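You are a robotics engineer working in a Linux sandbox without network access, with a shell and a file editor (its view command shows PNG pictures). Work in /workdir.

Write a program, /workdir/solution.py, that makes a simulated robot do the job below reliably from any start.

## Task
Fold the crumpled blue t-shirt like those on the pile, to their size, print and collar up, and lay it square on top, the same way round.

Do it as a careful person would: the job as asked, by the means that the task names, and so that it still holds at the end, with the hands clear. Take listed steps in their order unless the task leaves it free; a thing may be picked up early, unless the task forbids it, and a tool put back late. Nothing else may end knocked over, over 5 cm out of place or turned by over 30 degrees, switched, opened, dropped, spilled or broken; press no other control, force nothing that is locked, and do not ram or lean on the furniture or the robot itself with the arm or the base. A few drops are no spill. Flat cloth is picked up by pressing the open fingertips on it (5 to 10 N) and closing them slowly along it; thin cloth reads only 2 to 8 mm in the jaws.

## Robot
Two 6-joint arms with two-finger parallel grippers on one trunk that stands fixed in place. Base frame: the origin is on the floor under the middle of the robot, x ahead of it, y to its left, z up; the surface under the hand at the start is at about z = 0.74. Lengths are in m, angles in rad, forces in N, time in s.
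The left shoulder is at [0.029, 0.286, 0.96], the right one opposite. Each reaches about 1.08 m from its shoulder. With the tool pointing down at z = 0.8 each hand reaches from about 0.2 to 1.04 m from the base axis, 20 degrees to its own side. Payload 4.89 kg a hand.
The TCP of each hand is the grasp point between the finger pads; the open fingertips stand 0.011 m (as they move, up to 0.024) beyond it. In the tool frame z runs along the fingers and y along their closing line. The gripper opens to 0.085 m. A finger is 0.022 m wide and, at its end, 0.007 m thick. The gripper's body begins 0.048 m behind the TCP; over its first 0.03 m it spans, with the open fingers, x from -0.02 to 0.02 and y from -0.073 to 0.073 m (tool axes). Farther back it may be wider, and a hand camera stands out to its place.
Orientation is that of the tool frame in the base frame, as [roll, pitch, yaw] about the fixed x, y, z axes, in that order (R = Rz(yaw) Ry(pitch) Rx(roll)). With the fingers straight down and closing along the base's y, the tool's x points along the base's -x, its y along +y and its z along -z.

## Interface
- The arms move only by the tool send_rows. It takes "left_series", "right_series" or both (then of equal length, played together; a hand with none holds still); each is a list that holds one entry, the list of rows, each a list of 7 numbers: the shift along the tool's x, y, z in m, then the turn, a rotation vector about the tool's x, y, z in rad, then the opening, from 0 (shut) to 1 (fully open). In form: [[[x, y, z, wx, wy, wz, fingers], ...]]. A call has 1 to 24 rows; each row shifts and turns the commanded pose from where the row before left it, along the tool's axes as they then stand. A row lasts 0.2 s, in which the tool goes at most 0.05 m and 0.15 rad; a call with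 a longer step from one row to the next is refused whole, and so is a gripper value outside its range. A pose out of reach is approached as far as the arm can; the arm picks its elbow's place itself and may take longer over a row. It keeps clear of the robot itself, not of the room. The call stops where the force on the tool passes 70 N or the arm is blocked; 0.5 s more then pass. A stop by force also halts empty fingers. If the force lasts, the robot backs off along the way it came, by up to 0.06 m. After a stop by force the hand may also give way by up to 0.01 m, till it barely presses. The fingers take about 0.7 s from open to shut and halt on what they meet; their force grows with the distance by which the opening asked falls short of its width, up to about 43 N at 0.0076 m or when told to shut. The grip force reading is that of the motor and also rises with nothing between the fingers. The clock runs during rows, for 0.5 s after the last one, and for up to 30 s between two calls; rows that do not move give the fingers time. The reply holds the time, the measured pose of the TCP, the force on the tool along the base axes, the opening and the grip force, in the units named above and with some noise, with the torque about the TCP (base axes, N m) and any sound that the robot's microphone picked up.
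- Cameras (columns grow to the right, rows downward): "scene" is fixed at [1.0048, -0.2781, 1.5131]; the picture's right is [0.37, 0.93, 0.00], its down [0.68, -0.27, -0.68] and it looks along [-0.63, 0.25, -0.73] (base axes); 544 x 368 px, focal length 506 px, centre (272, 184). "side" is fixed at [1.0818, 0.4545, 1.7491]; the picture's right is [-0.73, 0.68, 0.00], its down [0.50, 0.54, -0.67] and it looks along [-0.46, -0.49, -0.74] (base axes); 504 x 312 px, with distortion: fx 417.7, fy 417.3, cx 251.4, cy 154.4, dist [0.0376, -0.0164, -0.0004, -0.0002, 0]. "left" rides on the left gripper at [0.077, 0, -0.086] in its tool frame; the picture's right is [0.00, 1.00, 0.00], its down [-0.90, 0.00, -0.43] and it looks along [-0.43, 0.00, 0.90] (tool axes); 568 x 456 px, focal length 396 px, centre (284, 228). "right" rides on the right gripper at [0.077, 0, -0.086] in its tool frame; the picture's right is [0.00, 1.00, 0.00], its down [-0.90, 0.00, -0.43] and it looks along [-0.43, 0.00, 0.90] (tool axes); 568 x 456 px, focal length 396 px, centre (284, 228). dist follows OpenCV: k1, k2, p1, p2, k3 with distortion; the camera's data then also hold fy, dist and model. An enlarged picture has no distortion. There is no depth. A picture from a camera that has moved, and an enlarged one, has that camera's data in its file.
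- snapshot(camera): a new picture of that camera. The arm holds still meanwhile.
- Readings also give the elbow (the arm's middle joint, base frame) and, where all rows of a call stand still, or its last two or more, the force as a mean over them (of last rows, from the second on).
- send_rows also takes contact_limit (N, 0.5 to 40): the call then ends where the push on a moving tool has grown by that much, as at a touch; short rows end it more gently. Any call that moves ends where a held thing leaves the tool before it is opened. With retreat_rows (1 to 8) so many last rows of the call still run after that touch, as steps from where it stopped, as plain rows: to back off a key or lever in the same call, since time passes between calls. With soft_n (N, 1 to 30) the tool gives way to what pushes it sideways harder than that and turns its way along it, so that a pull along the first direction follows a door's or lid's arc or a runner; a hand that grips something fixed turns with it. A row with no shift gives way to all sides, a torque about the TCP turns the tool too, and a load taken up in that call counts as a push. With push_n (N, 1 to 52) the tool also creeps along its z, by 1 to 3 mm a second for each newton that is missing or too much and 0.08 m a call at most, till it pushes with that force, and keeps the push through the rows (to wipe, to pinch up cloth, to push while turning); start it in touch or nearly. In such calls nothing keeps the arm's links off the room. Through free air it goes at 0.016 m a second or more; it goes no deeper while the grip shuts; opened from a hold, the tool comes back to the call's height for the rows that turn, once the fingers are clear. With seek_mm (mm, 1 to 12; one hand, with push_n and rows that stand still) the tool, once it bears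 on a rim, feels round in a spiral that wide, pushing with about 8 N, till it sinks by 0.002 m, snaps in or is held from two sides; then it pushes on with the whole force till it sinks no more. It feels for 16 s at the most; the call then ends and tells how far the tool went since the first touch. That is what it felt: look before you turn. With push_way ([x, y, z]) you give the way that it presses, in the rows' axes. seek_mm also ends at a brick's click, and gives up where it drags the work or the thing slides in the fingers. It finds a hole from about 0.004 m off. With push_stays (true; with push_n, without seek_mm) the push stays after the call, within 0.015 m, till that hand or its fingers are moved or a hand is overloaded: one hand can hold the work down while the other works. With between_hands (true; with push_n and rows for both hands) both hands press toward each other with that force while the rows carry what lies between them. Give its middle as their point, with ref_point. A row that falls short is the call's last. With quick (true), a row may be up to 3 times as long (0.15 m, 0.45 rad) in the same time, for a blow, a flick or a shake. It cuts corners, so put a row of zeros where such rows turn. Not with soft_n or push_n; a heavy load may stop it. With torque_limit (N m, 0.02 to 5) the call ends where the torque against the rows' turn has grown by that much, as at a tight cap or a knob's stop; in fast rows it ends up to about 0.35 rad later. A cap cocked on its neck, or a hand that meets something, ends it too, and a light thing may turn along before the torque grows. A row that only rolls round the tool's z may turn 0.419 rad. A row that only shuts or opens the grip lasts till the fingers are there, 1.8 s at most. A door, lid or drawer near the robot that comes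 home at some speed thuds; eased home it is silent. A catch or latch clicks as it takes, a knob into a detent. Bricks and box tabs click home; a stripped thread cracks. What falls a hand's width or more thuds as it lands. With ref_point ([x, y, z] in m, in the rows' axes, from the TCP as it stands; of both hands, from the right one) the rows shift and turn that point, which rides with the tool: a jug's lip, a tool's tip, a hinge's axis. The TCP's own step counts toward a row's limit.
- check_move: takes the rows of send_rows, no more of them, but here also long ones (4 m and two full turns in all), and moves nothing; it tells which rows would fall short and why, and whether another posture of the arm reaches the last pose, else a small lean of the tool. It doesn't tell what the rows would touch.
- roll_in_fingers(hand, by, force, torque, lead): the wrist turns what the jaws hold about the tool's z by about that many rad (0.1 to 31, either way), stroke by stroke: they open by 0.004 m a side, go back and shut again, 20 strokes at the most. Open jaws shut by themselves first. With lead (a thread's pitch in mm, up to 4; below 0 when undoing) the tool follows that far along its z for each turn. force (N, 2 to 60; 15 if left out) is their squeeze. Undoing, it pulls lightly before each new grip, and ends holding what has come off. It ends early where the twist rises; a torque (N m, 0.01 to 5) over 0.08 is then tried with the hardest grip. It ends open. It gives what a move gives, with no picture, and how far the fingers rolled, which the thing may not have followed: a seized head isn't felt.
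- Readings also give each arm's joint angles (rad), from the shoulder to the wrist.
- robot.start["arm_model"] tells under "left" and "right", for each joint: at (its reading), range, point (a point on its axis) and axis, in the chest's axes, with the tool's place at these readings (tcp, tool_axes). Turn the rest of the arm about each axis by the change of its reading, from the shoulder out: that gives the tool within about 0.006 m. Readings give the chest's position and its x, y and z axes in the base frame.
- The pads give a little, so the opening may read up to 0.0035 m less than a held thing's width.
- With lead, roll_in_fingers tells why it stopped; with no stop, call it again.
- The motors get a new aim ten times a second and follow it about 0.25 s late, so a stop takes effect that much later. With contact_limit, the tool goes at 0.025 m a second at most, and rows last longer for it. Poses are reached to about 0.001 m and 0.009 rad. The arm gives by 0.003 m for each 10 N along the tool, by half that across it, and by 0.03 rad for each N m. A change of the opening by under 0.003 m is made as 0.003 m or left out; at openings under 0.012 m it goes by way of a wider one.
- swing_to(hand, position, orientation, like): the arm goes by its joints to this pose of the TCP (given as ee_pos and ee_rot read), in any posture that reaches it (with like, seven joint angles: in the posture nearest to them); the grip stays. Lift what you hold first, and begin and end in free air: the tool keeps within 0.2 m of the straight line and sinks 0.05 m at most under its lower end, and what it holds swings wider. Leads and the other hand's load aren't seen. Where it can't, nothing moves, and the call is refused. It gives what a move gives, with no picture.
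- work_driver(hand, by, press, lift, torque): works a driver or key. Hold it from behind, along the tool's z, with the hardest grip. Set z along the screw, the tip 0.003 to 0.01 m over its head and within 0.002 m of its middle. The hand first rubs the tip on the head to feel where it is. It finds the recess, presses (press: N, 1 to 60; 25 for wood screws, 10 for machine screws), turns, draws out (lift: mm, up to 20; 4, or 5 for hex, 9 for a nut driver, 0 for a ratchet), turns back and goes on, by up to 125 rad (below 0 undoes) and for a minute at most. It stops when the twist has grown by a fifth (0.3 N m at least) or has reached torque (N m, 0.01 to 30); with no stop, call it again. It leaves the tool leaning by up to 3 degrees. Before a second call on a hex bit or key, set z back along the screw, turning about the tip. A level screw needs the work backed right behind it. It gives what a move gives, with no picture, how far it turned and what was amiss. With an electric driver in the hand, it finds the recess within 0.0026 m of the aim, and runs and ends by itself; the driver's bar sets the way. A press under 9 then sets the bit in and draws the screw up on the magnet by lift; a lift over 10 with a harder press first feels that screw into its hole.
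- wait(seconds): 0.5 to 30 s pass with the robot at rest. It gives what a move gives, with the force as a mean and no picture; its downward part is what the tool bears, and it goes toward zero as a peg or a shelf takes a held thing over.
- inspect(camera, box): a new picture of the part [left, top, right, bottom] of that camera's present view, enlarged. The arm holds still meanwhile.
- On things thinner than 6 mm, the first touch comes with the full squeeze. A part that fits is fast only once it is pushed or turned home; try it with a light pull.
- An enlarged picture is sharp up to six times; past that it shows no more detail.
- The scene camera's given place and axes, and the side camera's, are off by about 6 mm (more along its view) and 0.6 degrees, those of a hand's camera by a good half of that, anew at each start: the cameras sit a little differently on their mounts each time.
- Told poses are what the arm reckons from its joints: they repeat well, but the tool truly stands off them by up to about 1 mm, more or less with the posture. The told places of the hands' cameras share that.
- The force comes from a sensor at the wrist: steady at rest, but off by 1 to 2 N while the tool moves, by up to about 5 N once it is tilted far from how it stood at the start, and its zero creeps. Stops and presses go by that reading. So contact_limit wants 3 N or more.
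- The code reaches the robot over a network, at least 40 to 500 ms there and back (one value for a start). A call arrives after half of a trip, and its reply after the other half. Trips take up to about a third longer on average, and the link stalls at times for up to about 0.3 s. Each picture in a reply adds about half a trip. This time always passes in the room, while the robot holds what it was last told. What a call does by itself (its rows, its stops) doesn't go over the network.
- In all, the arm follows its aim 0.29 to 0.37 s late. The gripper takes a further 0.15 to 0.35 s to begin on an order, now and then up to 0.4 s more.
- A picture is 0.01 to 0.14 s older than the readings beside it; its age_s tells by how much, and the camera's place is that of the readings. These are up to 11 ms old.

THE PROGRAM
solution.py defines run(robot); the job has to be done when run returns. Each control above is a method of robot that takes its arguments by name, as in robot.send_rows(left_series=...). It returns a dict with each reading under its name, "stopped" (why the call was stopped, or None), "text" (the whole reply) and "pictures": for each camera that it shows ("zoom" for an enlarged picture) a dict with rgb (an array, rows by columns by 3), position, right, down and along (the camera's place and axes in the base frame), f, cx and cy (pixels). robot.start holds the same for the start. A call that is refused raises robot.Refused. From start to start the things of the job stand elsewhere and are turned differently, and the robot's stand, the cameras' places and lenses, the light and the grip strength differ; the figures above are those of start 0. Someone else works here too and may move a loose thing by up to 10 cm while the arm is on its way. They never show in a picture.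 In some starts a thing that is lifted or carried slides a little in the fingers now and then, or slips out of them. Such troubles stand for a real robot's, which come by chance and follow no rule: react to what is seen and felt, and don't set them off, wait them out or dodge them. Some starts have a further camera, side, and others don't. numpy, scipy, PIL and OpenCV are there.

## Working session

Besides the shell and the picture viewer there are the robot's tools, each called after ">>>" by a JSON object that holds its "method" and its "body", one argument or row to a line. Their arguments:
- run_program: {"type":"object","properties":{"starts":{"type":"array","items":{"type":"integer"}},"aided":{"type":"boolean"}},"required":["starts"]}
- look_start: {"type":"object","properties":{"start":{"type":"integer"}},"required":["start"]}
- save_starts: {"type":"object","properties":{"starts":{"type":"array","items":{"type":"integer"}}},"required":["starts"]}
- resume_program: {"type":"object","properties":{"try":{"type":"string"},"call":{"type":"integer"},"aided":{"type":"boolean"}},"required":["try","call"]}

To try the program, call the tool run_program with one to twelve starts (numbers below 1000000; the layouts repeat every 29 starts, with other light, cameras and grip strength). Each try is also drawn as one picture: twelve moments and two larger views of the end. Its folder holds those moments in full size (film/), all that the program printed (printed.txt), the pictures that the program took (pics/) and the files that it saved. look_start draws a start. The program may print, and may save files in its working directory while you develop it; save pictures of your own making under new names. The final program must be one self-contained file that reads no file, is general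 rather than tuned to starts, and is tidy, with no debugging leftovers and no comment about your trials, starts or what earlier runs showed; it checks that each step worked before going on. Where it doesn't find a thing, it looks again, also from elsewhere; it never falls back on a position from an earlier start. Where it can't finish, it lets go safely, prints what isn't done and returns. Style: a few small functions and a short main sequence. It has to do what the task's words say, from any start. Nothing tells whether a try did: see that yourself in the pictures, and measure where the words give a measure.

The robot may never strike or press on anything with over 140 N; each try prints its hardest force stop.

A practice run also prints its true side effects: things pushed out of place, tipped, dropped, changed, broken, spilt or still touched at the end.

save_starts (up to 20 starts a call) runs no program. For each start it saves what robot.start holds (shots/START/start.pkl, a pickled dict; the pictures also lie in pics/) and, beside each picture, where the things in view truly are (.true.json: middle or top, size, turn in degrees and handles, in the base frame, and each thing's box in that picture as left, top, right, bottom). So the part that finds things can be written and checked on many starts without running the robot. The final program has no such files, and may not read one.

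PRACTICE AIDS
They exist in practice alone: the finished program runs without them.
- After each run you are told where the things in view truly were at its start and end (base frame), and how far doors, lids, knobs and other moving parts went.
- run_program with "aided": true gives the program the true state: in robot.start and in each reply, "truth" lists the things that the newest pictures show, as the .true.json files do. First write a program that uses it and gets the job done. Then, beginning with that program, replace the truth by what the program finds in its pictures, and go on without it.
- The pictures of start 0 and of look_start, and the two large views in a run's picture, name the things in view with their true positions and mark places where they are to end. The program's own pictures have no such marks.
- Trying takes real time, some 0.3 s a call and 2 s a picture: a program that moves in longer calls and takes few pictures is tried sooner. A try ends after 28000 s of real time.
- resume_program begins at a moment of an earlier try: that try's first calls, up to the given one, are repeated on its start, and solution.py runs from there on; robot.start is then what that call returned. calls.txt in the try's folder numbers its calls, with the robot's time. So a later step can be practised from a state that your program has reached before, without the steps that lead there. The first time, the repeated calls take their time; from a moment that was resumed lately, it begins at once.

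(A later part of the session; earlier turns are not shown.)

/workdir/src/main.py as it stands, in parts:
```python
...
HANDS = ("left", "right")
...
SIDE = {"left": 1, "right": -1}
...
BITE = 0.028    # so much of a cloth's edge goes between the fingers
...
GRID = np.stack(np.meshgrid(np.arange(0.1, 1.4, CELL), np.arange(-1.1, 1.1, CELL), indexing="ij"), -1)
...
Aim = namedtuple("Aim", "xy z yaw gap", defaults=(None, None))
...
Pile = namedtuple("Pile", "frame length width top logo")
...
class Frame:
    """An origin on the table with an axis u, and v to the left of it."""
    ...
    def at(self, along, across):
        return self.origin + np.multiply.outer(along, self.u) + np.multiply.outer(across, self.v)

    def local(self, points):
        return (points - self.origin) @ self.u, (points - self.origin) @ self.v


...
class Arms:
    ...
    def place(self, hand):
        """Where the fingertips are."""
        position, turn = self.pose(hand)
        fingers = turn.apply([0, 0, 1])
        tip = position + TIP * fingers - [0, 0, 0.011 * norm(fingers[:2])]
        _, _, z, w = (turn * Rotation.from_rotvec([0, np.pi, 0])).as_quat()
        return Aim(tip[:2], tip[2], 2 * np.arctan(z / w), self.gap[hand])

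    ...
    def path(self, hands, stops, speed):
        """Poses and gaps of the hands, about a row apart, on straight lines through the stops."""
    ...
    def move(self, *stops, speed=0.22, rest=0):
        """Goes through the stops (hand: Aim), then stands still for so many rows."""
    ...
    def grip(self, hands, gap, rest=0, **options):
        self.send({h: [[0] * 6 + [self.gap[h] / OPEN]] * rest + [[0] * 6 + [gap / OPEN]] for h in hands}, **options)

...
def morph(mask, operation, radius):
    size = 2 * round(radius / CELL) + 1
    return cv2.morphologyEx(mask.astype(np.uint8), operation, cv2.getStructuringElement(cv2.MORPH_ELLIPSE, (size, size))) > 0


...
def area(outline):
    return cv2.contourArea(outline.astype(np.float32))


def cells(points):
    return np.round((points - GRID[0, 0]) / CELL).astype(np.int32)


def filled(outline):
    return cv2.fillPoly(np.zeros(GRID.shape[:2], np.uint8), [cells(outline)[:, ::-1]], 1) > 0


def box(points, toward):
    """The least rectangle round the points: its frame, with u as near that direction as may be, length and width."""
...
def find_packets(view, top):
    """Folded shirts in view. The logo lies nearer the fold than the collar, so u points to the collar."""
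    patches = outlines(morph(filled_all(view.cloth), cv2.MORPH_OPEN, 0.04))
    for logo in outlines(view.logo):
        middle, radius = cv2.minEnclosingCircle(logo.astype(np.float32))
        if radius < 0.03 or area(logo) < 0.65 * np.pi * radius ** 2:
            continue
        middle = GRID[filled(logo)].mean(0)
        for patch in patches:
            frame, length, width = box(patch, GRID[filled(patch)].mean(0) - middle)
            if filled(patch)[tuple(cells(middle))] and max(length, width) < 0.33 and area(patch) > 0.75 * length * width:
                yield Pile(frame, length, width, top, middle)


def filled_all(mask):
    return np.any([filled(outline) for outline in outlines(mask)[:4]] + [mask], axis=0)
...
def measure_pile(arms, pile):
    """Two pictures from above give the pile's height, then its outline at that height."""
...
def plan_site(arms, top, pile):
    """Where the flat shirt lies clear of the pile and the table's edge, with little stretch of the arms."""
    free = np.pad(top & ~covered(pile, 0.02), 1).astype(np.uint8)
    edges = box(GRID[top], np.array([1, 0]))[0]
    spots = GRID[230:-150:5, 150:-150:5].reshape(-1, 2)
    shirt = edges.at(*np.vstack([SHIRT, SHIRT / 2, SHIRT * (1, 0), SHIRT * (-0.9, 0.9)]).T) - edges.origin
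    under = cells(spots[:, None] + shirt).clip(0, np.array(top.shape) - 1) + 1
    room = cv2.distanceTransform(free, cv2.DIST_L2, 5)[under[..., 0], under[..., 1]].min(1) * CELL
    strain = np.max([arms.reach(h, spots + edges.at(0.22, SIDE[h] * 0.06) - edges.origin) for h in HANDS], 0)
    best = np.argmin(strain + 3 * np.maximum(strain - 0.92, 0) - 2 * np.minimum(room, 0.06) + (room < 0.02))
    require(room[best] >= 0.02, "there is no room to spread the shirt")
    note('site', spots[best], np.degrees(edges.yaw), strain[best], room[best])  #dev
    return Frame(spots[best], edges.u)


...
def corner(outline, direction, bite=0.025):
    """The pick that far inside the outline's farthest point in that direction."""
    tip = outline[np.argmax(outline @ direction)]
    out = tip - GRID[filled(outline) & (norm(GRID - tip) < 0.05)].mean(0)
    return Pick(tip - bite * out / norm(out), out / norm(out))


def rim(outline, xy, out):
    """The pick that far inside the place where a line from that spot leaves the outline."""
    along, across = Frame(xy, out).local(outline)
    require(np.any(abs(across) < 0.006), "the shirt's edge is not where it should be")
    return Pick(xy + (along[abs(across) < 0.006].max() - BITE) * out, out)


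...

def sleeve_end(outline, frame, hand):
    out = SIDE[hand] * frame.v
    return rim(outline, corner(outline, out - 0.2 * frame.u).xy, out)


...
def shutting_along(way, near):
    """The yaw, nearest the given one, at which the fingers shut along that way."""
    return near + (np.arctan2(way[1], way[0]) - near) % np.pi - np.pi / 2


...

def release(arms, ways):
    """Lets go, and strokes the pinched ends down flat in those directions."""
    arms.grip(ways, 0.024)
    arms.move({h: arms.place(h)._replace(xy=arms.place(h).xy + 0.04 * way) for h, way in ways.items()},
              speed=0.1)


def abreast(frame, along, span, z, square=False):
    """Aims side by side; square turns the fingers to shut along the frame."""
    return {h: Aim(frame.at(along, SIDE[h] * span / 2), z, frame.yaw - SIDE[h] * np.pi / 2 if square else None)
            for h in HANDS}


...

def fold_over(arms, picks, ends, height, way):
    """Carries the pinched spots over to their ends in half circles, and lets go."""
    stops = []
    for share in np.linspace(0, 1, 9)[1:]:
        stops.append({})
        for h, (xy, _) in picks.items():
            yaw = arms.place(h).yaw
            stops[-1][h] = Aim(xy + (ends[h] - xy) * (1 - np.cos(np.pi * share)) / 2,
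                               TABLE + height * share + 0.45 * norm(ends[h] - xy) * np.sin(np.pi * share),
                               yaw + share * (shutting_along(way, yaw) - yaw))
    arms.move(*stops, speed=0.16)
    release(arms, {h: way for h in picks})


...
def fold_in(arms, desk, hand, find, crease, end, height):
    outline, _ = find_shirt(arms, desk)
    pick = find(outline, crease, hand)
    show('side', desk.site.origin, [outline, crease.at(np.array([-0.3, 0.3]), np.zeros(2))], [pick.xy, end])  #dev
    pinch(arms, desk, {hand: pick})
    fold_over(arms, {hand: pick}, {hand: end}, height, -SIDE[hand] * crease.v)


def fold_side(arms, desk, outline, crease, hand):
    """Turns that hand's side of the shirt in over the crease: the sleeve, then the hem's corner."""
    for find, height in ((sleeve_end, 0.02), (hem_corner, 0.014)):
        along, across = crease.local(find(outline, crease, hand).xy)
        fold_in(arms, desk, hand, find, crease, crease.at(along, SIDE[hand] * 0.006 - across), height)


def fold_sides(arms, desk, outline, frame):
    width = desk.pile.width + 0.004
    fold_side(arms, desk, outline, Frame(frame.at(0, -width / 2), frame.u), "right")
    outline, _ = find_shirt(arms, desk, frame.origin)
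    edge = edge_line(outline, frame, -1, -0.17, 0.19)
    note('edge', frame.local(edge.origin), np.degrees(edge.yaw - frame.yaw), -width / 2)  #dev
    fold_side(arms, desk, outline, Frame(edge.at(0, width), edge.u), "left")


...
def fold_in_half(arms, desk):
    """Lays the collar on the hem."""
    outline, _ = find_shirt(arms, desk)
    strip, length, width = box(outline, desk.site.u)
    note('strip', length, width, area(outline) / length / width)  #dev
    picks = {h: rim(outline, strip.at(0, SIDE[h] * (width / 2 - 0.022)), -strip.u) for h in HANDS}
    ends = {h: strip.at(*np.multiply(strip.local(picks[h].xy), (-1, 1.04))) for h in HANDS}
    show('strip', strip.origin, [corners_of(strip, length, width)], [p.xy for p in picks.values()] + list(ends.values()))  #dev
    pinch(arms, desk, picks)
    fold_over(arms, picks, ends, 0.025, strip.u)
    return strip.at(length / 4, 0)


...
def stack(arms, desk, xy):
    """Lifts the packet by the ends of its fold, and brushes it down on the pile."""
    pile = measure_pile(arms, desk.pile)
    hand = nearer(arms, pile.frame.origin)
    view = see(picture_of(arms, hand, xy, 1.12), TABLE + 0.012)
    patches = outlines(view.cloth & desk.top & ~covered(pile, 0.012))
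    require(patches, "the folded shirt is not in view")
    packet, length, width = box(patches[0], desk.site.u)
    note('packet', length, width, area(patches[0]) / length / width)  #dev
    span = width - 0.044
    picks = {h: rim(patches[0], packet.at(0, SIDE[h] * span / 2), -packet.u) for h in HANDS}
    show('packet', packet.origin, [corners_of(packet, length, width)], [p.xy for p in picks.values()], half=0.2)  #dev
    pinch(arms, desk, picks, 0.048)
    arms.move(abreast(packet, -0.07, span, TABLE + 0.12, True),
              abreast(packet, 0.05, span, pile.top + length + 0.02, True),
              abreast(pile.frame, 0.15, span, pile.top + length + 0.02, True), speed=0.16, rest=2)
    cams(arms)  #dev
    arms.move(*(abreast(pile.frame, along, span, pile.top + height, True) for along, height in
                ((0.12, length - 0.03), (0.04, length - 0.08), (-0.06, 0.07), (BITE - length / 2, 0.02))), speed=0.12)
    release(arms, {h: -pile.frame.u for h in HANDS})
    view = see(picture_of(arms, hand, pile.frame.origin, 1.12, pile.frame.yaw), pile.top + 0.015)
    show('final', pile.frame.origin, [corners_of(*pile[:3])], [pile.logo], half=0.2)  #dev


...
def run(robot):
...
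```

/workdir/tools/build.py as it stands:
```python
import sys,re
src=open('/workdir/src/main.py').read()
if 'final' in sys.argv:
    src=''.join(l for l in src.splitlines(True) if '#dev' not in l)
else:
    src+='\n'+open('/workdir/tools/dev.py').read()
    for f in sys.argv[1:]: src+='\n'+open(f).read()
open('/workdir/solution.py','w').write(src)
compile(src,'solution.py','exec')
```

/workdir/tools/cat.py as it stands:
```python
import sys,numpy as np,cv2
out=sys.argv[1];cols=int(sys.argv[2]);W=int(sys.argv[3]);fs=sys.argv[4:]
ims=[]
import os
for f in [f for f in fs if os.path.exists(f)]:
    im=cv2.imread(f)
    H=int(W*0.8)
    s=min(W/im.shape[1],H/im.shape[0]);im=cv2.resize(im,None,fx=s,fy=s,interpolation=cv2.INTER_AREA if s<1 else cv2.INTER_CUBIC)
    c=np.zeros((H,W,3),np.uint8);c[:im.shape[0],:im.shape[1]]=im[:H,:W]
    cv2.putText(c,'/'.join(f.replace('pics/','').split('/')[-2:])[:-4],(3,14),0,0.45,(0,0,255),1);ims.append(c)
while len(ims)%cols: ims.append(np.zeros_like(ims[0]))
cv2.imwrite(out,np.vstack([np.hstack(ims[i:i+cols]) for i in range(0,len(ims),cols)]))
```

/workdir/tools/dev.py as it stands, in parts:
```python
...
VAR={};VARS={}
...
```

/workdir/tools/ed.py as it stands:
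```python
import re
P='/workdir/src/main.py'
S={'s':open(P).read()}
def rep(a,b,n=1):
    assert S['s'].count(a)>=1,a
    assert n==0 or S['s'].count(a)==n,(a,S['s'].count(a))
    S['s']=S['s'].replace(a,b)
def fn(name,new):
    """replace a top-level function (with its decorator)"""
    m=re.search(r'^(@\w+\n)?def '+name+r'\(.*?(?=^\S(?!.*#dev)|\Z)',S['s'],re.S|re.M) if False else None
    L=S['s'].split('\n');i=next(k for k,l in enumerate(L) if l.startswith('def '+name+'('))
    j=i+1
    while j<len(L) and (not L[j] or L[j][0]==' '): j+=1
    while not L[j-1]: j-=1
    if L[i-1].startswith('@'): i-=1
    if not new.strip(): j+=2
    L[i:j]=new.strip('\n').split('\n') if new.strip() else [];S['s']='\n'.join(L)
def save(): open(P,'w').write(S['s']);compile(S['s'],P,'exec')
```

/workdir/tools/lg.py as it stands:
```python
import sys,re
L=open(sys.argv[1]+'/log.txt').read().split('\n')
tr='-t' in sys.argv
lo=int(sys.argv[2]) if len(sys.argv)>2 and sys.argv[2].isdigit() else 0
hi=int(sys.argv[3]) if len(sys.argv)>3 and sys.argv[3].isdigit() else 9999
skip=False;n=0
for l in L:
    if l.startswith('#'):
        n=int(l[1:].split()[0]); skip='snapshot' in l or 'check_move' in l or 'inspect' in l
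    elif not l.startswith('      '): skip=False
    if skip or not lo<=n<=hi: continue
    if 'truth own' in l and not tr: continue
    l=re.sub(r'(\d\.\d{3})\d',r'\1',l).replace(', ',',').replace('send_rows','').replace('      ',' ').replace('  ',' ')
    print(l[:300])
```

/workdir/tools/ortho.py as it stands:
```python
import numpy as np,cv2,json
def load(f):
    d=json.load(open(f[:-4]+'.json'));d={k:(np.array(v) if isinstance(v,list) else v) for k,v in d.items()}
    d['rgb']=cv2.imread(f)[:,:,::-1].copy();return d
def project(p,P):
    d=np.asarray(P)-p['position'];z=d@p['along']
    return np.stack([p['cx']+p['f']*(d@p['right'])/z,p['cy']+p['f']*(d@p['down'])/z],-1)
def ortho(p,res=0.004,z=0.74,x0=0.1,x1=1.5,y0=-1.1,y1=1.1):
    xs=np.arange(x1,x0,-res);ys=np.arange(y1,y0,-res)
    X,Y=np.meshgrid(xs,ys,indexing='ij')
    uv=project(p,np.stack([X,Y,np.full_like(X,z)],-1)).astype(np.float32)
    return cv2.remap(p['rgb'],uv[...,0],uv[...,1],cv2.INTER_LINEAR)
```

View /workdir/view/a.png

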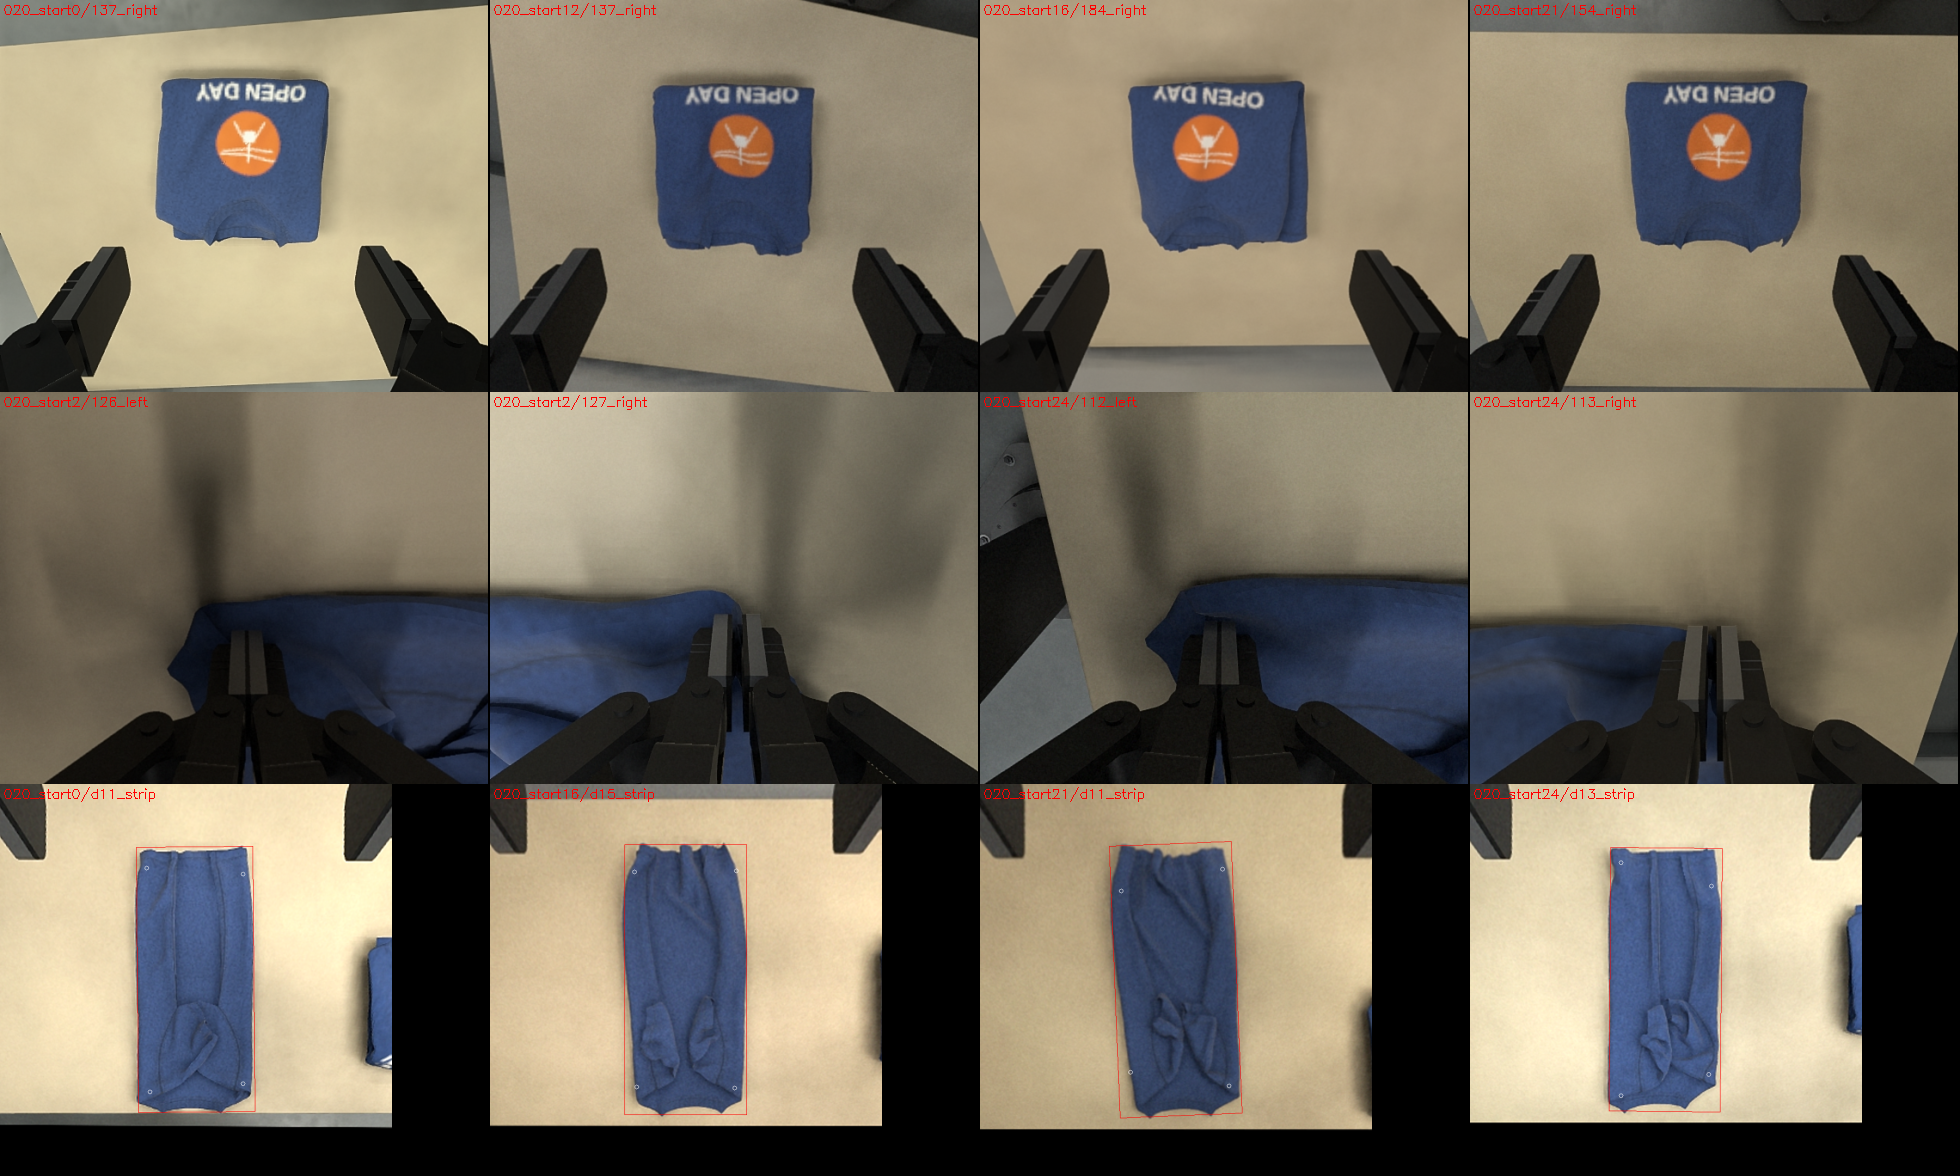

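```bash
cd /workdir && cat > tools/crop.py <<'E'
import sys,numpy as np,cv2,os
# crop.py out cols scale x0 x1 y0 y1 (fractions) files
out=sys.argv[1];cols=int(sys.argv[2]);k=float(sys.argv[3]);x0,x1,y0,y1=map(float,sys.argv[4:8]);ims=[]
for f in sys.argv[8:]:
    if not os.path.exists(f): continue
    im=cv2.imread(f);h,w=im.shape[:2];im=im[int(y0*h):int(y1*h),int(x0*w):int(x1*w)]
    im=cv2.resize(im,None,fx=k,fy=k,interpolation=cv2.INTER_AREA if k<1 else cv2.INTER_CUBIC) if not ims else cv2.resize(im,ims[0].shape[1::-1],interpolation=cv2.INTER_AREA if k<1 else cv2.INTER_CUBIC)
    im=np.clip(im*1.15,0,255).astype(np.uint8)
    cv2.putText(im,'/'.join(f.replace('pics/','').replace('start','').split('/')[-2:])[:-4],(3,12),0,0.42,(0,0,255),1);ims.append(im)
while len(ims)%cols: ims.append(np.zeros_like(ims[0]))
cv2.imwrite(out,np.vstack([np.hstack(ims[i:i+cols]) for i in range(0,len(ims),cols)]))
E
python tools/crop.py view/a.png 5 0.72 0.15 0.85 0.12 0.88 $(for s in 16 21 12 24; do ls runs/020_start$s/d*_side.png; ls runs/020_start$s/d*_strip.png | head -1; done)
```

```text
(no output)
```

View /workdir/view/a.png

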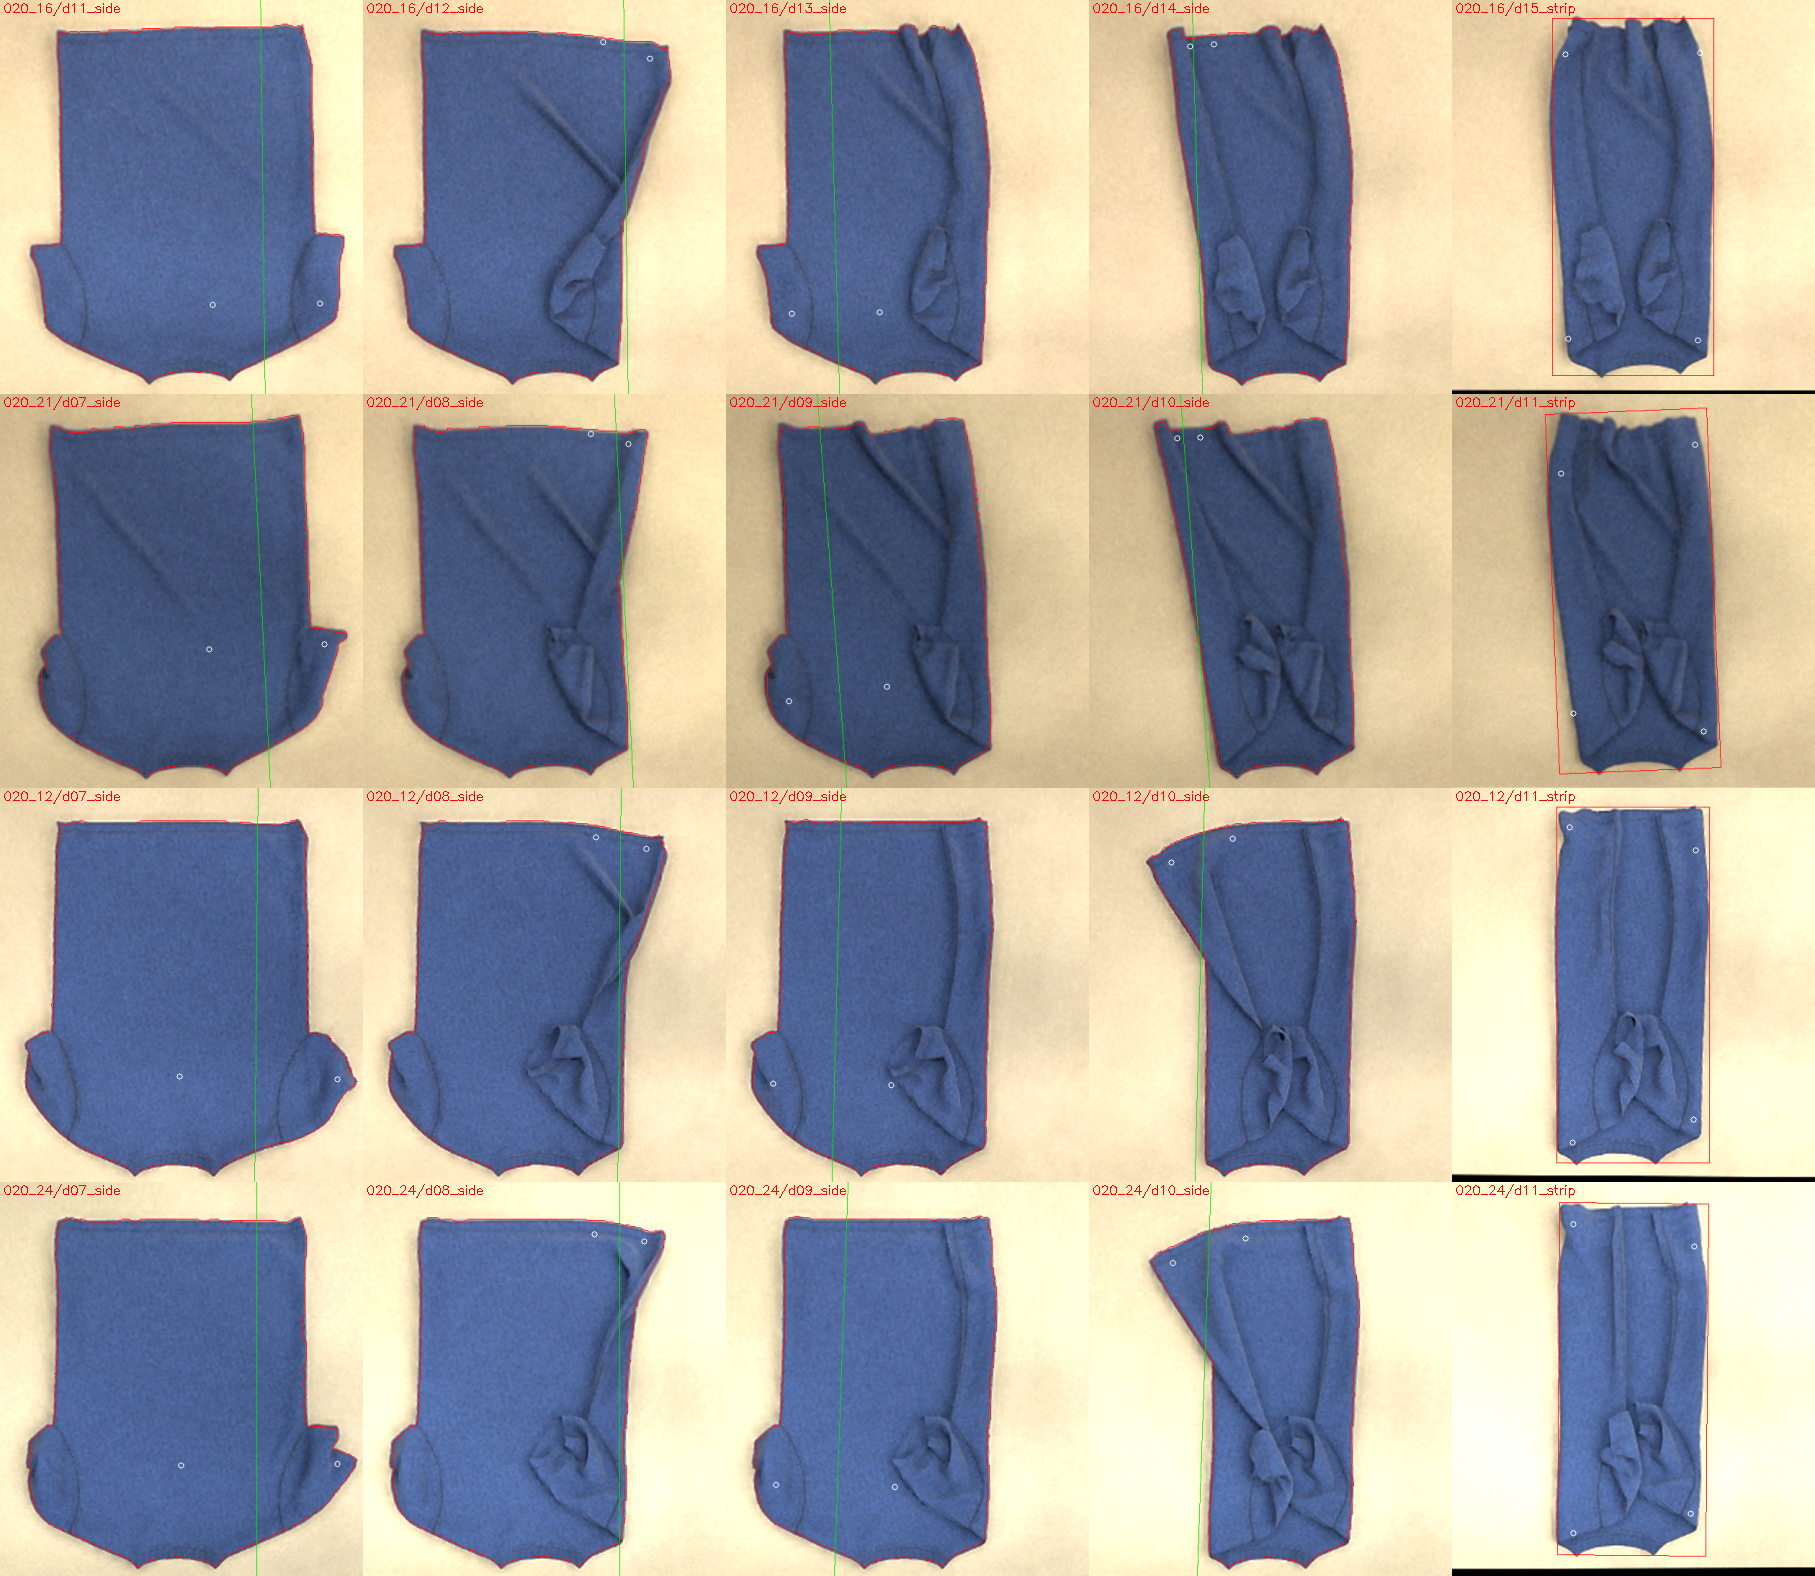

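```bash
cd /workdir && python tools/lg.py runs/020_start0 83 110 -t | grep -vE "note|>> pile" | sed -E 's/F\[[^]]*\]//g; s/real=[0-9/]+//' | uniq | cut -c1-170 | head -50; python tools/lg.py runs/020_start16 126 134 -t | grep -vE "note|>> pile" | sed -E 's/F\[[^]]*\]//g; s/real=[0-9/]+//' | uniq | cut -c1-170;  python - <<'E'
import glob,subprocess
L=lambda r,c:sorted(glob.glob(f'runs/020_start{r}/pics/*{c}.png'))[-1]
subprocess.run(['python','tools/cat.py','view/a.png','4','490']+[L(s,c) for c in ('scene','side') for s in (0,12,16,21)])
E
```

```text
#83 t=149.7  [16]  L [0.515,0.091,1.292]  gap 0.085 0.0 | R [0.450,-0.3,1.073]  gap 0.024 0.1
 truth own [[0.883,0.118,0.756],[0.884,0.051,0.757],[0.519,0.129,0.751],[0.538,0.051,0.766]] neck [0.419,0.093,0.742] open 0.54 top 0.781 {}
>> strip 0.487 0.214 0.927
#85 t=153.6  [14]  L [0.430,0.170,0.772]  gap 0.041 0.1 | R [0.445,-0.000,0.771]  gap 0.040 0.1
 truth own [[0.883,0.118,0.756],[0.884,0.051,0.757],[0.519,0.129,0.751],[0.538,0.05,0.766]] neck [0.419,0.093,0.742] open 0.54 top 0.781 {}
#86 t=155.8  [7] {'push_n': 7} L [0.451,0.170,0.768]  gap 0.002 42.7 | R [0.466,0.001,0.767]  gap 0.004 42.9
 truth own [[0.883,0.118,0.756],[0.884,0.051,0.757],[0.521,0.128,0.752],[0.535,0.048,0.765]] neck [0.442,0.093,0.754] open 0.53 top 0.778 {}
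#89 t=161.8  [24]  L [0.862,0.176,0.786]  gap 0.002 42.4 | R [0.851,-0.001,0.784]  gap 0.004 42.7
 truth own [[0.881,0.114,0.75],[0.882,0.052,0.755],[0.837,0.113,0.746],[0.786,0.184,0.749]] neck [0.855,0.097,0.774] open 0.26 top 0.784 {}
#90 t=163.1  [1]  L [0.861,0.176,0.785]  gap 0.024 0.1 | R [0.851,-0.001,0.783]  gap 0.024 0.2
 truth own [[0.881,0.114,0.753],[0.883,0.055,0.753],[0.836,0.114,0.745],[0.786,0.184,0.749]] neck [0.851,0.101,0.786] open 0.26 top 0.808 {}
#91 t=164.4  [3]  L [0.901,0.176,0.786]  gap 0.024 0.1 | R [0.889,-0.002,0.784]  gap 0.024 0.4
 truth own [[0.882,0.113,0.749],[0.888,0.059,0.75],[0.837,0.114,0.747],[0.786,0.184,0.75]] neck [0.917,0.103,0.75] open 0.28 top 0.783 {}
#92 t=169.2  [16]  L [0.451,0.302,1.073]  gap 0.024 0.1 | R [0.500,-0.256,1.141]  gap 0.085 0.2
 truth own [[0.882,0.114,0.749],[0.888,0.058,0.75],[0.837,0.114,0.747],[0.786,0.184,0.75]] neck [0.917,0.104,0.742] open 0.28 top 0.781 {}
#94 t=171.6  [3]  L [0.449,0.300,1.074]  gap 0.024 0.0 | R [0.495,-0.377,1.144]  gap 0.085 0.1
 truth own [[0.882,0.114,0.749],[0.888,0.058,0.75],[0.837,0.114,0.747],[0.786,0.184,0.75]] neck [0.917,0.104,0.742] open 0.28 top 0.781 {}
#96 t=175.4  [12]  L [0.448,0.467,1.073]  gap 0.024 0.1 | R [0.677,0.087,1.143]  gap 0.085 0.1
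 truth own [[0.882,0.114,0.749],[0.888,0.058,0.75],[0.837,0.114,0.747],[0.786,0.184,0.75]] neck [0.917,0.104,0.742] open 0.28 top 0.781 {}
>> packet 0.244 0.216 0.897
#98 t=180.0  [15]  L [0.684,0.166,0.770]  gap 0.049 0.0 | R [0.703,-0.004,0.771]  gap 0.047 0.0
 truth own [[0.882,0.114,0.75],[0.888,0.058,0.75],[0.837,0.114,0.747],[0.786,0.184,0.749]] neck [0.916,0.105,0.742] open 0.29 top 0.781 {}
#99 t=183.6  [7] {'push_n': 7} L [0.709,0.168,0.771]  gap 0.007 11.1 | R [0.727,-0.001,0.771]  gap 0.006 31.6
 truth own [[0.889,0.115,0.75],[0.894,0.053,0.75],[0.845,0.114,0.747],[0.796,0.186,0.749]] neck [0.922,0.102,0.742] open 0.27 top 0.777 {}
#102 t=189.6  [24]  L [0.753,-0.209,1.057]  gap 0.007 10.5 | R [0.748,-0.386,1.057]  gap 0.006 29.9
 truth own [[0.752,-0.279,0.833],[0.756,-0.35,0.825],[0.757,-0.306,0.875],[0.766,-0.209,0.929]] neck [0.774,-0.301,0.823] open 0.08 top 1.057 {}
#103 t=191.0  [3]  L [0.745,-0.237,1.057]  gap 0.007 10.0 | R [0.739,-0.416,1.057]  gap 0.006 30.1
 truth own [[0.744,-0.307,0.834],[0.75,-0.379,0.826],[0.749,-0.336,0.874],[0.761,-0.238,0.93]] neck [0.769,-0.33,0.824] open 0.08 top 1.058 {}
#106 t=195.2  [16]  L [0.510,-0.227,0.816]  gap 0.007 10.3 | R [0.497,-0.399,0.816]  gap 0.006 30.6
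 truth own [[0.687,-0.301,0.802],[0.7,-0.393,0.791],[0.664,-0.338,0.792],[0.626,-0.24,0.791]] neck [0.716,-0.332,0.783] open 0.29 top 0.815 {}
#107 t=196.5  [1]  L [0.510,-0.227,0.816]  gap 0.024 0.1 | R [0.497,-0.399,0.816]  gap 0.024 0.1
 truth own [[0.689,-0.302,0.801],[0.701,-0.393,0.791],[0.665,-0.338,0.791],[0.627,-0.24,0.791]] neck [0.717,-0.333,0.783] open 0.29 top 0.815 {}
#108 t=197.8  [3]  L [0.470,-0.224,0.815]  gap 0.024 0.4 | R [0.457,-0.396,0.815]  gap 0.024 0.1
 truth own [[0.677,-0.301,0.799],[0.702,-0.39,0.791],[0.65,-0.336,0.792],[0.618,-0.24,0.792]] neck [0.699,-0.326,0.789] open 0.3 top 0.818 {}
#109 t=201.6  [15]  L [0.447,0.298,1.076]  gap 0.024 0.0 | R [0.500,-0.311,1.144]  gap 0.085 0.2
 truth own [[0.678,-0.302,0.798],[0.702,-0.39,0.791],[0.651,-0.336,0.791],[0.619,-0.24,0.792]] neck [0.699,-0.327,0.789] open 0.3 top 0.816 {}

#126 t=213.7  [16]  L [0.437,0.111,1.293]  gap 0.085 0.1 | R [0.450,-0.298,1.074]  gap 0.023 0.0
 truth own [[0.802,0.158,0.764],[0.81,0.068,0.763],[0.463,0.053,0.761],[0.437,0.183,0.757]] neck [0.343,0.096,0.742] open 0.54 top 0.776 {}
>> strip 0.496 0.224 0.872
#128 t=217.5  [15]  L [0.359,0.198,0.772]  gap 0.041 0.1 | R [0.358,0.019,0.773]  gap 0.042 0.0
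 truth own [[0.802,0.158,0.764],[0.81,0.068,0.763],[0.463,0.053,0.761],[0.437,0.183,0.756]] neck [0.343,0.096,0.742] open 0.54 top 0.776 {}
#129 t=220.3  [7] {'push_n': 7} L [0.380,0.197,0.767]  gap 0.003 25.6 | R [0.378,0.019,0.768]  gap 0.004 26.1
 truth own [[0.802,0.163,0.761],[0.808,0.065,0.763],[0.463,0.051,0.761],[0.439,0.182,0.756]] neck [0.358,0.091,0.753] open 0.52 top 0.776 {}
#132 t=225.9  [24]  L [0.778,0.200,0.784]  gap 0.002 25.9 | R [0.780,0.013,0.787]  gap 0.003 25.9
 truth own [[0.807,0.178,0.752],[0.807,0.064,0.763],[0.684,0.016,0.75],[0.687,0.235,0.756]] neck [0.767,0.089,0.777] open 0.28 top 0.793 {}
#133 t=227.3  [1]  L [0.777,0.200,0.784]  gap 0.023 0.1 | R [0.780,0.013,0.786]  gap 0.023 0.1
 truth own [[0.808,0.18,0.755],[0.807,0.066,0.76],[0.683,0.016,0.75],[0.687,0.235,0.756]] neck [0.774,0.082,0.771] open 0.28 top 0.793 {}
#134 t=228.6  [3]  L [0.817,0.200,0.783]  gap 0.023 0.1 | R [0.820,0.013,0.787]  gap 0.023 0.0
 truth own [[0.809,0.18,0.751],[0.809,0.068,0.756],[0.683,0.016,0.75],[0.687,0.235,0.756]] neck [0.819,0.086,0.751] open 0.3 top 0.776 {}
```

View /workdir/view/a.png

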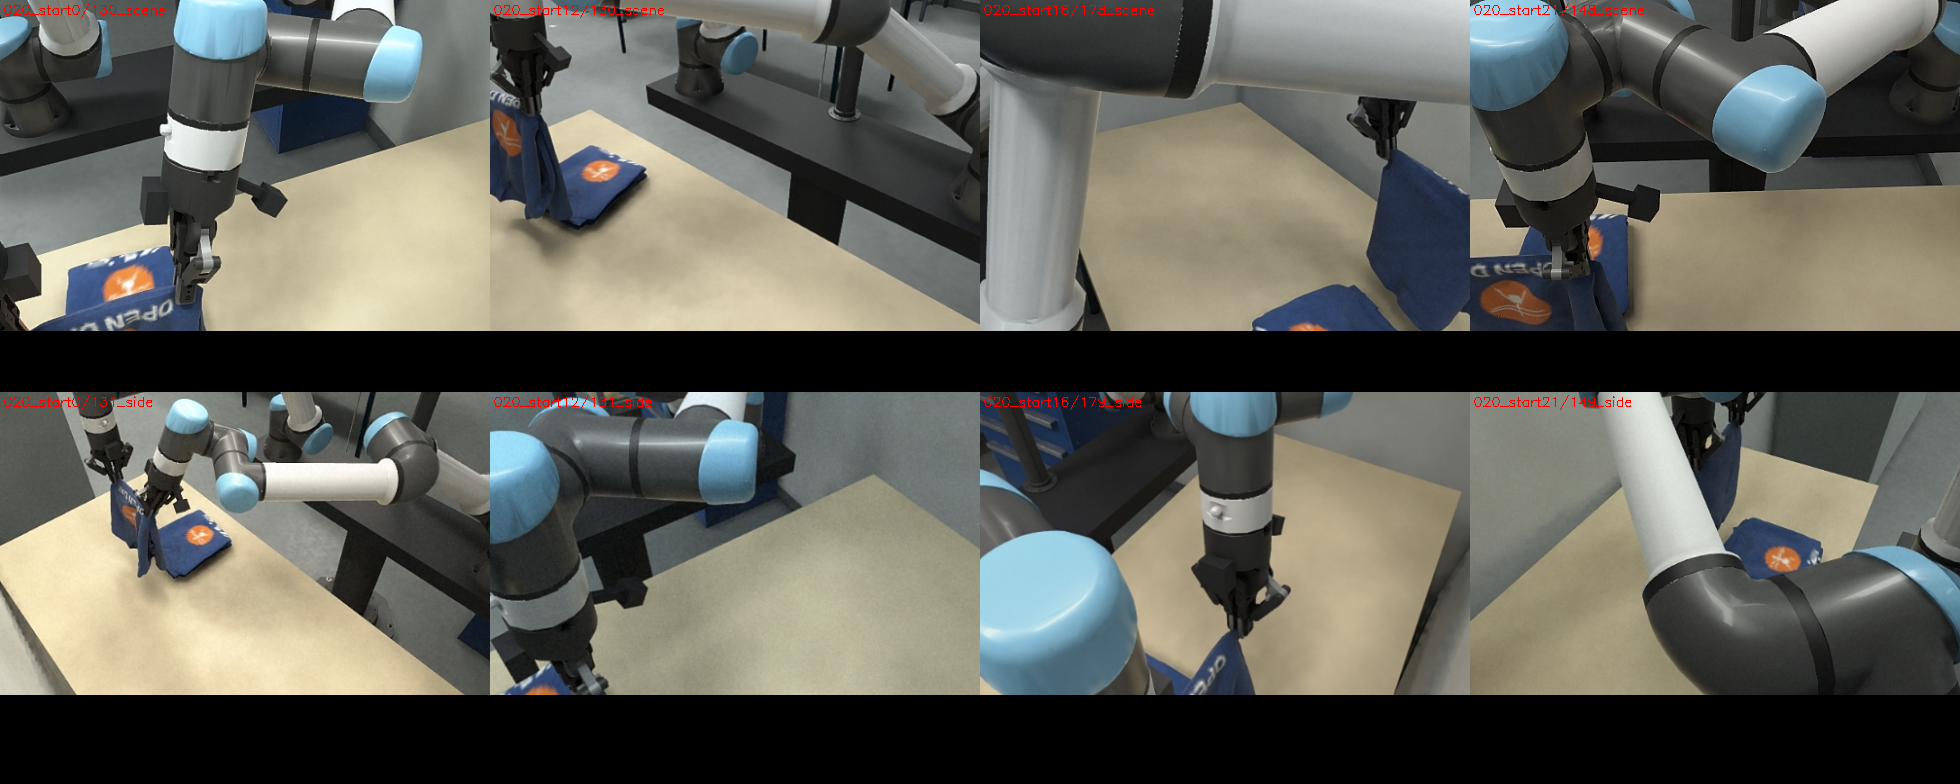

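```bash
cd /workdir && python - <<'E'
import sys;sys.path.insert(0,'tools')
from ed import *
fn('release','''
def release(arms, ways):
    """Lets go, and tips the pinched ends over in those directions as the fingers rise."""
    arms.grip(ways, 0.034)
    places = {h: arms.place(h) for h in ways}
    arms.move({h: Aim(xy + 0.038 * ways[h], z + 0.012, yaw) for h, (xy, z, yaw, _) in places.items()}, speed=0.1)
''')
fn('sleeve_end','''
def sleeve_end(outline, frame, hand):
    return rim(outline, frame.at(-0.12, 0), SIDE[hand] * frame.v)
''')
fn('fold_side','''
def fold_side(arms, desk, outline, crease, hand):
    """Turns that hand's side of the shirt in over the crease: the hem's corner, then the sleeve."""
    for find, short, height in ((hem_corner, 0.006, 0.014), (sleeve_end, 0, 0.022)):
        along, across = crease.local(find(outline, crease, hand).xy)
        fold_in(arms, desk, hand, find, crease, crease.at(along - short, SIDE[hand] * 0.008 - across), height)
''')
rep('''    fold_side(arms, desk, outline, Frame(edge.at(0, width), edge.u), "left")''','''    middle = (edge.at(0, width) + frame.at(0, width / 2)) / 2
    fold_side(arms, desk, outline, Frame(middle, edge.u + frame.u), "left")''')
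rep("TABLE + height * share + 0.45 * norm","TABLE + height * share + 0.38 * norm")
rep('''def fold_over(arms, picks, ends, height, way):
    """Carries the pinched spots over to their ends in half circles, and lets go."""
    stops = []
    for share in np.linspace(0, 1, 9)[1:]:
        stops.append({})
        for h, (xy, _) in picks.items():
            yaw = arms.place(h).yaw
''','''def fold_over(arms, picks, ends, height, way):
    """Carries the pinched spots over to their ends in arcs, and lets go."""
    stops = []
    for share in np.linspace(0, 1, 9)[1:]:
        stops.append({})
        for h, (xy, _) in picks.items():
            yaw = arms.place(h).yaw
''')
rep("yaw + share * (shutting_along(way, yaw) - yaw))","yaw + share * (shutting_along(way, yaw - 0.3 * SIDE[h]) - yaw))")
rep('''    picks = {h: rim(outline, strip.at(0, SIDE[h] * (width / 2 - 0.022)), -strip.u) for h in HANDS}
    ends = {h: strip.at(*np.multiply(strip.local(picks[h].xy), (-1, 1.04))) for h in HANDS}
''','''    if VAR['half'] == 'collar':  #dev
        picks = {h: rim(outline, strip.at(0.055 - length / 2, 0), SIDE[h] * strip.v) for h in HANDS}  #dev
    elif VAR['half'] == 'hem_u':  #dev
        picks = {h: rim(outline, rim(outline, strip.at(length / 2 - 0.03, 0), SIDE[h] * strip.v).xy + 0.008 * SIDE[h] * strip.v, strip.u) for h in HANDS}  #dev
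    else:  #dev
        picks = {h: corner(outline, strip.u + SIDE[h] * strip.v, 0.034) for h in HANDS}
    way = 1 if VAR['half'] == 'collar' else -1  #dev
    ends = {h: strip.at(*np.multiply(strip.local(picks[h].xy), (-1, 1.04)) + (0.008 * (way < 0), 0)) for h in HANDS}
''')
rep('''    fold_over(arms, picks, ends, 0.025, strip.u)
    return strip.at(length / 4, 0)''','''    fold_over(arms, picks, ends, 0.028, way * strip.u)
    return strip.at(way * length / 4, 0)''')
rep('''    picks = {h: rim(patches[0], packet.at(0, SIDE[h] * span / 2), -packet.u) for h in HANDS}''','''    way = 1 if VAR['half'] == 'collar' else -1  #dev
    picks = {h: rim(patches[0], packet.at(0, SIDE[h] * span / 2), -way * packet.u) for h in HANDS}
    note('spine', [packet.local(p.xy)[0] for p in picks.values()], np.degrees(packet.yaw))  #dev''')
rep("abreast(packet, -0.07, span,","abreast(packet, -0.07 * way, span,");rep("abreast(packet, 0.05, span,","abreast(packet, 0.05 * way, span,")
rep("(BITE - length / 2, 0.02))), speed=0.12)\n    release(arms, {h: -pile.frame.u for h in HANDS})","(BITE - length / 2, 0.028))), speed=0.12)\n    arms.grip(HANDS, 0.034)")
rep('''            frame, length, width = box(patch, GRID[filled(patch)].mean(0) - middle)
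            if filled(patch)[tuple(cells(middle))] and max(length, width) < 0.33 and area(patch) > 0.75 * length * width:
                yield Pile(frame, length, width, top, middle)
''','''            frame, length, width = box(patch, GRID[filled(patch)].mean(0) - middle)
            if filled(patch)[tuple(cells(middle))] and max(length, width) < 0.33 and area(patch) > 0.75 * length * width:
                along, across = frame.local(GRID[view.cloth & morph(filled(patch), cv2.MORPH_DILATE, 0.02)])
                frame = Frame(frame.at((along.min() + along.max()) / 2, (across.min() + across.max()) / 2), frame.u)
                yield Pile(frame, np.ptp(along), np.ptp(across), top, middle)
''')
rep("(room < 0.02))","9 * (room < 0.02))")
save()
E
cat > tools/t5.py <<'E'
import sys,glob,pickle,time;sys.path.insert(0,'tools')
from ortho import load
exec(open('src/main.py').read());exec(open('tools/dev.py').read())
note=lambda *a:print(*[np.round(x,3) if not isinstance(x,str) else x for x in a],end=' '); show=lambda *a,**k:None
T=pickle.load(open('tools/tables.pkl','rb'))
for d in sorted(glob.glob('runs/02*'))+glob.glob('runs/018*'):
    s=int(d.split('start')[1]);t=T[s%29];F=Frame(t['pile'],np.array([np.cos(t['yaw']),np.sin(t['yaw'])]))
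    P=[load(f) for f in sorted(glob.glob(d+'/pics/00[4-9]_right.png'))]
    it=iter(P);picture_of=lambda *a:next(it);nearer=lambda *a:'right'
    p=measure_pile(None,Pile(F,0.24,0.21,0.78,None));print(s,np.round(F.local(p.frame.origin),4),round(np.degrees(p.frame.yaw-F.yaw),1))
E
python tools/t5.py; cat > src/v.py <<'E'
VAR.update(snap=0,half='hem')
VARS={16:dict(half='collar'),24:dict(half='collar'),12:dict(half='hem_u'),2:dict(half='hem_u')}
E
python tools/build.py src/v.py
```

```text
pile [ 0.6   -0.323] -2.318 0.239 0.207 0.77 [-0.035  0.01 ] 0 [-0.0059 -0.0031] 0.7
pile [ 0.531 -0.312] 10.996 0.239 0.207 0.779 [-0.035  0.007] 12 [-0.0143 -0.0033] -1.0
pile [ 0.522 -0.34 ] -2.786 0.239 0.207 0.777 [-0.035  0.008] 16 [-0.0082 -0.0008] -0.8
pile [ 0.524 -0.309] -0.0 0.239 0.209 0.772 [-0.036  0.005] 2 [-0.0136 -0.0008] -3.0
pile [ 0.437 -0.344] 0.0 0.238 0.206 0.775 [-0.035  0.007] 21 [-0.006   0.0001] -1.0
pile [ 0.588 -0.316] -1.145 0.238 0.223 0.786 [-0.035  0.001] 24 [-0.0125  0.0047] 0.9
pile [ 0.547 -0.238] -28.301 0.239 0.209 0.776 [-0.036  0.006] 15 [-0.0102 -0.003 ] -1.3
pile [ 0.522 -0.341] -1.95 0.239 0.206 0.777 [-0.035  0.01 ] 16 [-0.0083 -0.0017] 0.0
pile [ 0.588 -0.316] -1.101 0.238 0.222 0.786 [-0.035  0.001] 24 [-0.0125  0.0048] 0.9
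pile [ 0.601 -0.322] -2.786 0.241 0.208 0.769 [-0.035  0.009] 0 [-0.0052 -0.0028] 0.2
pile [ 0.726 -0.422] -19.145 0.241 0.21 0.768 [-0.036  0.005] 26 [-0.0022 -0.0006] -2.1
pile [ 0.68  -0.604] 18.435 0.239 0.21 0.777 [-0.035  0.005] 27 [-0.0049  0.0005] -1.6
```

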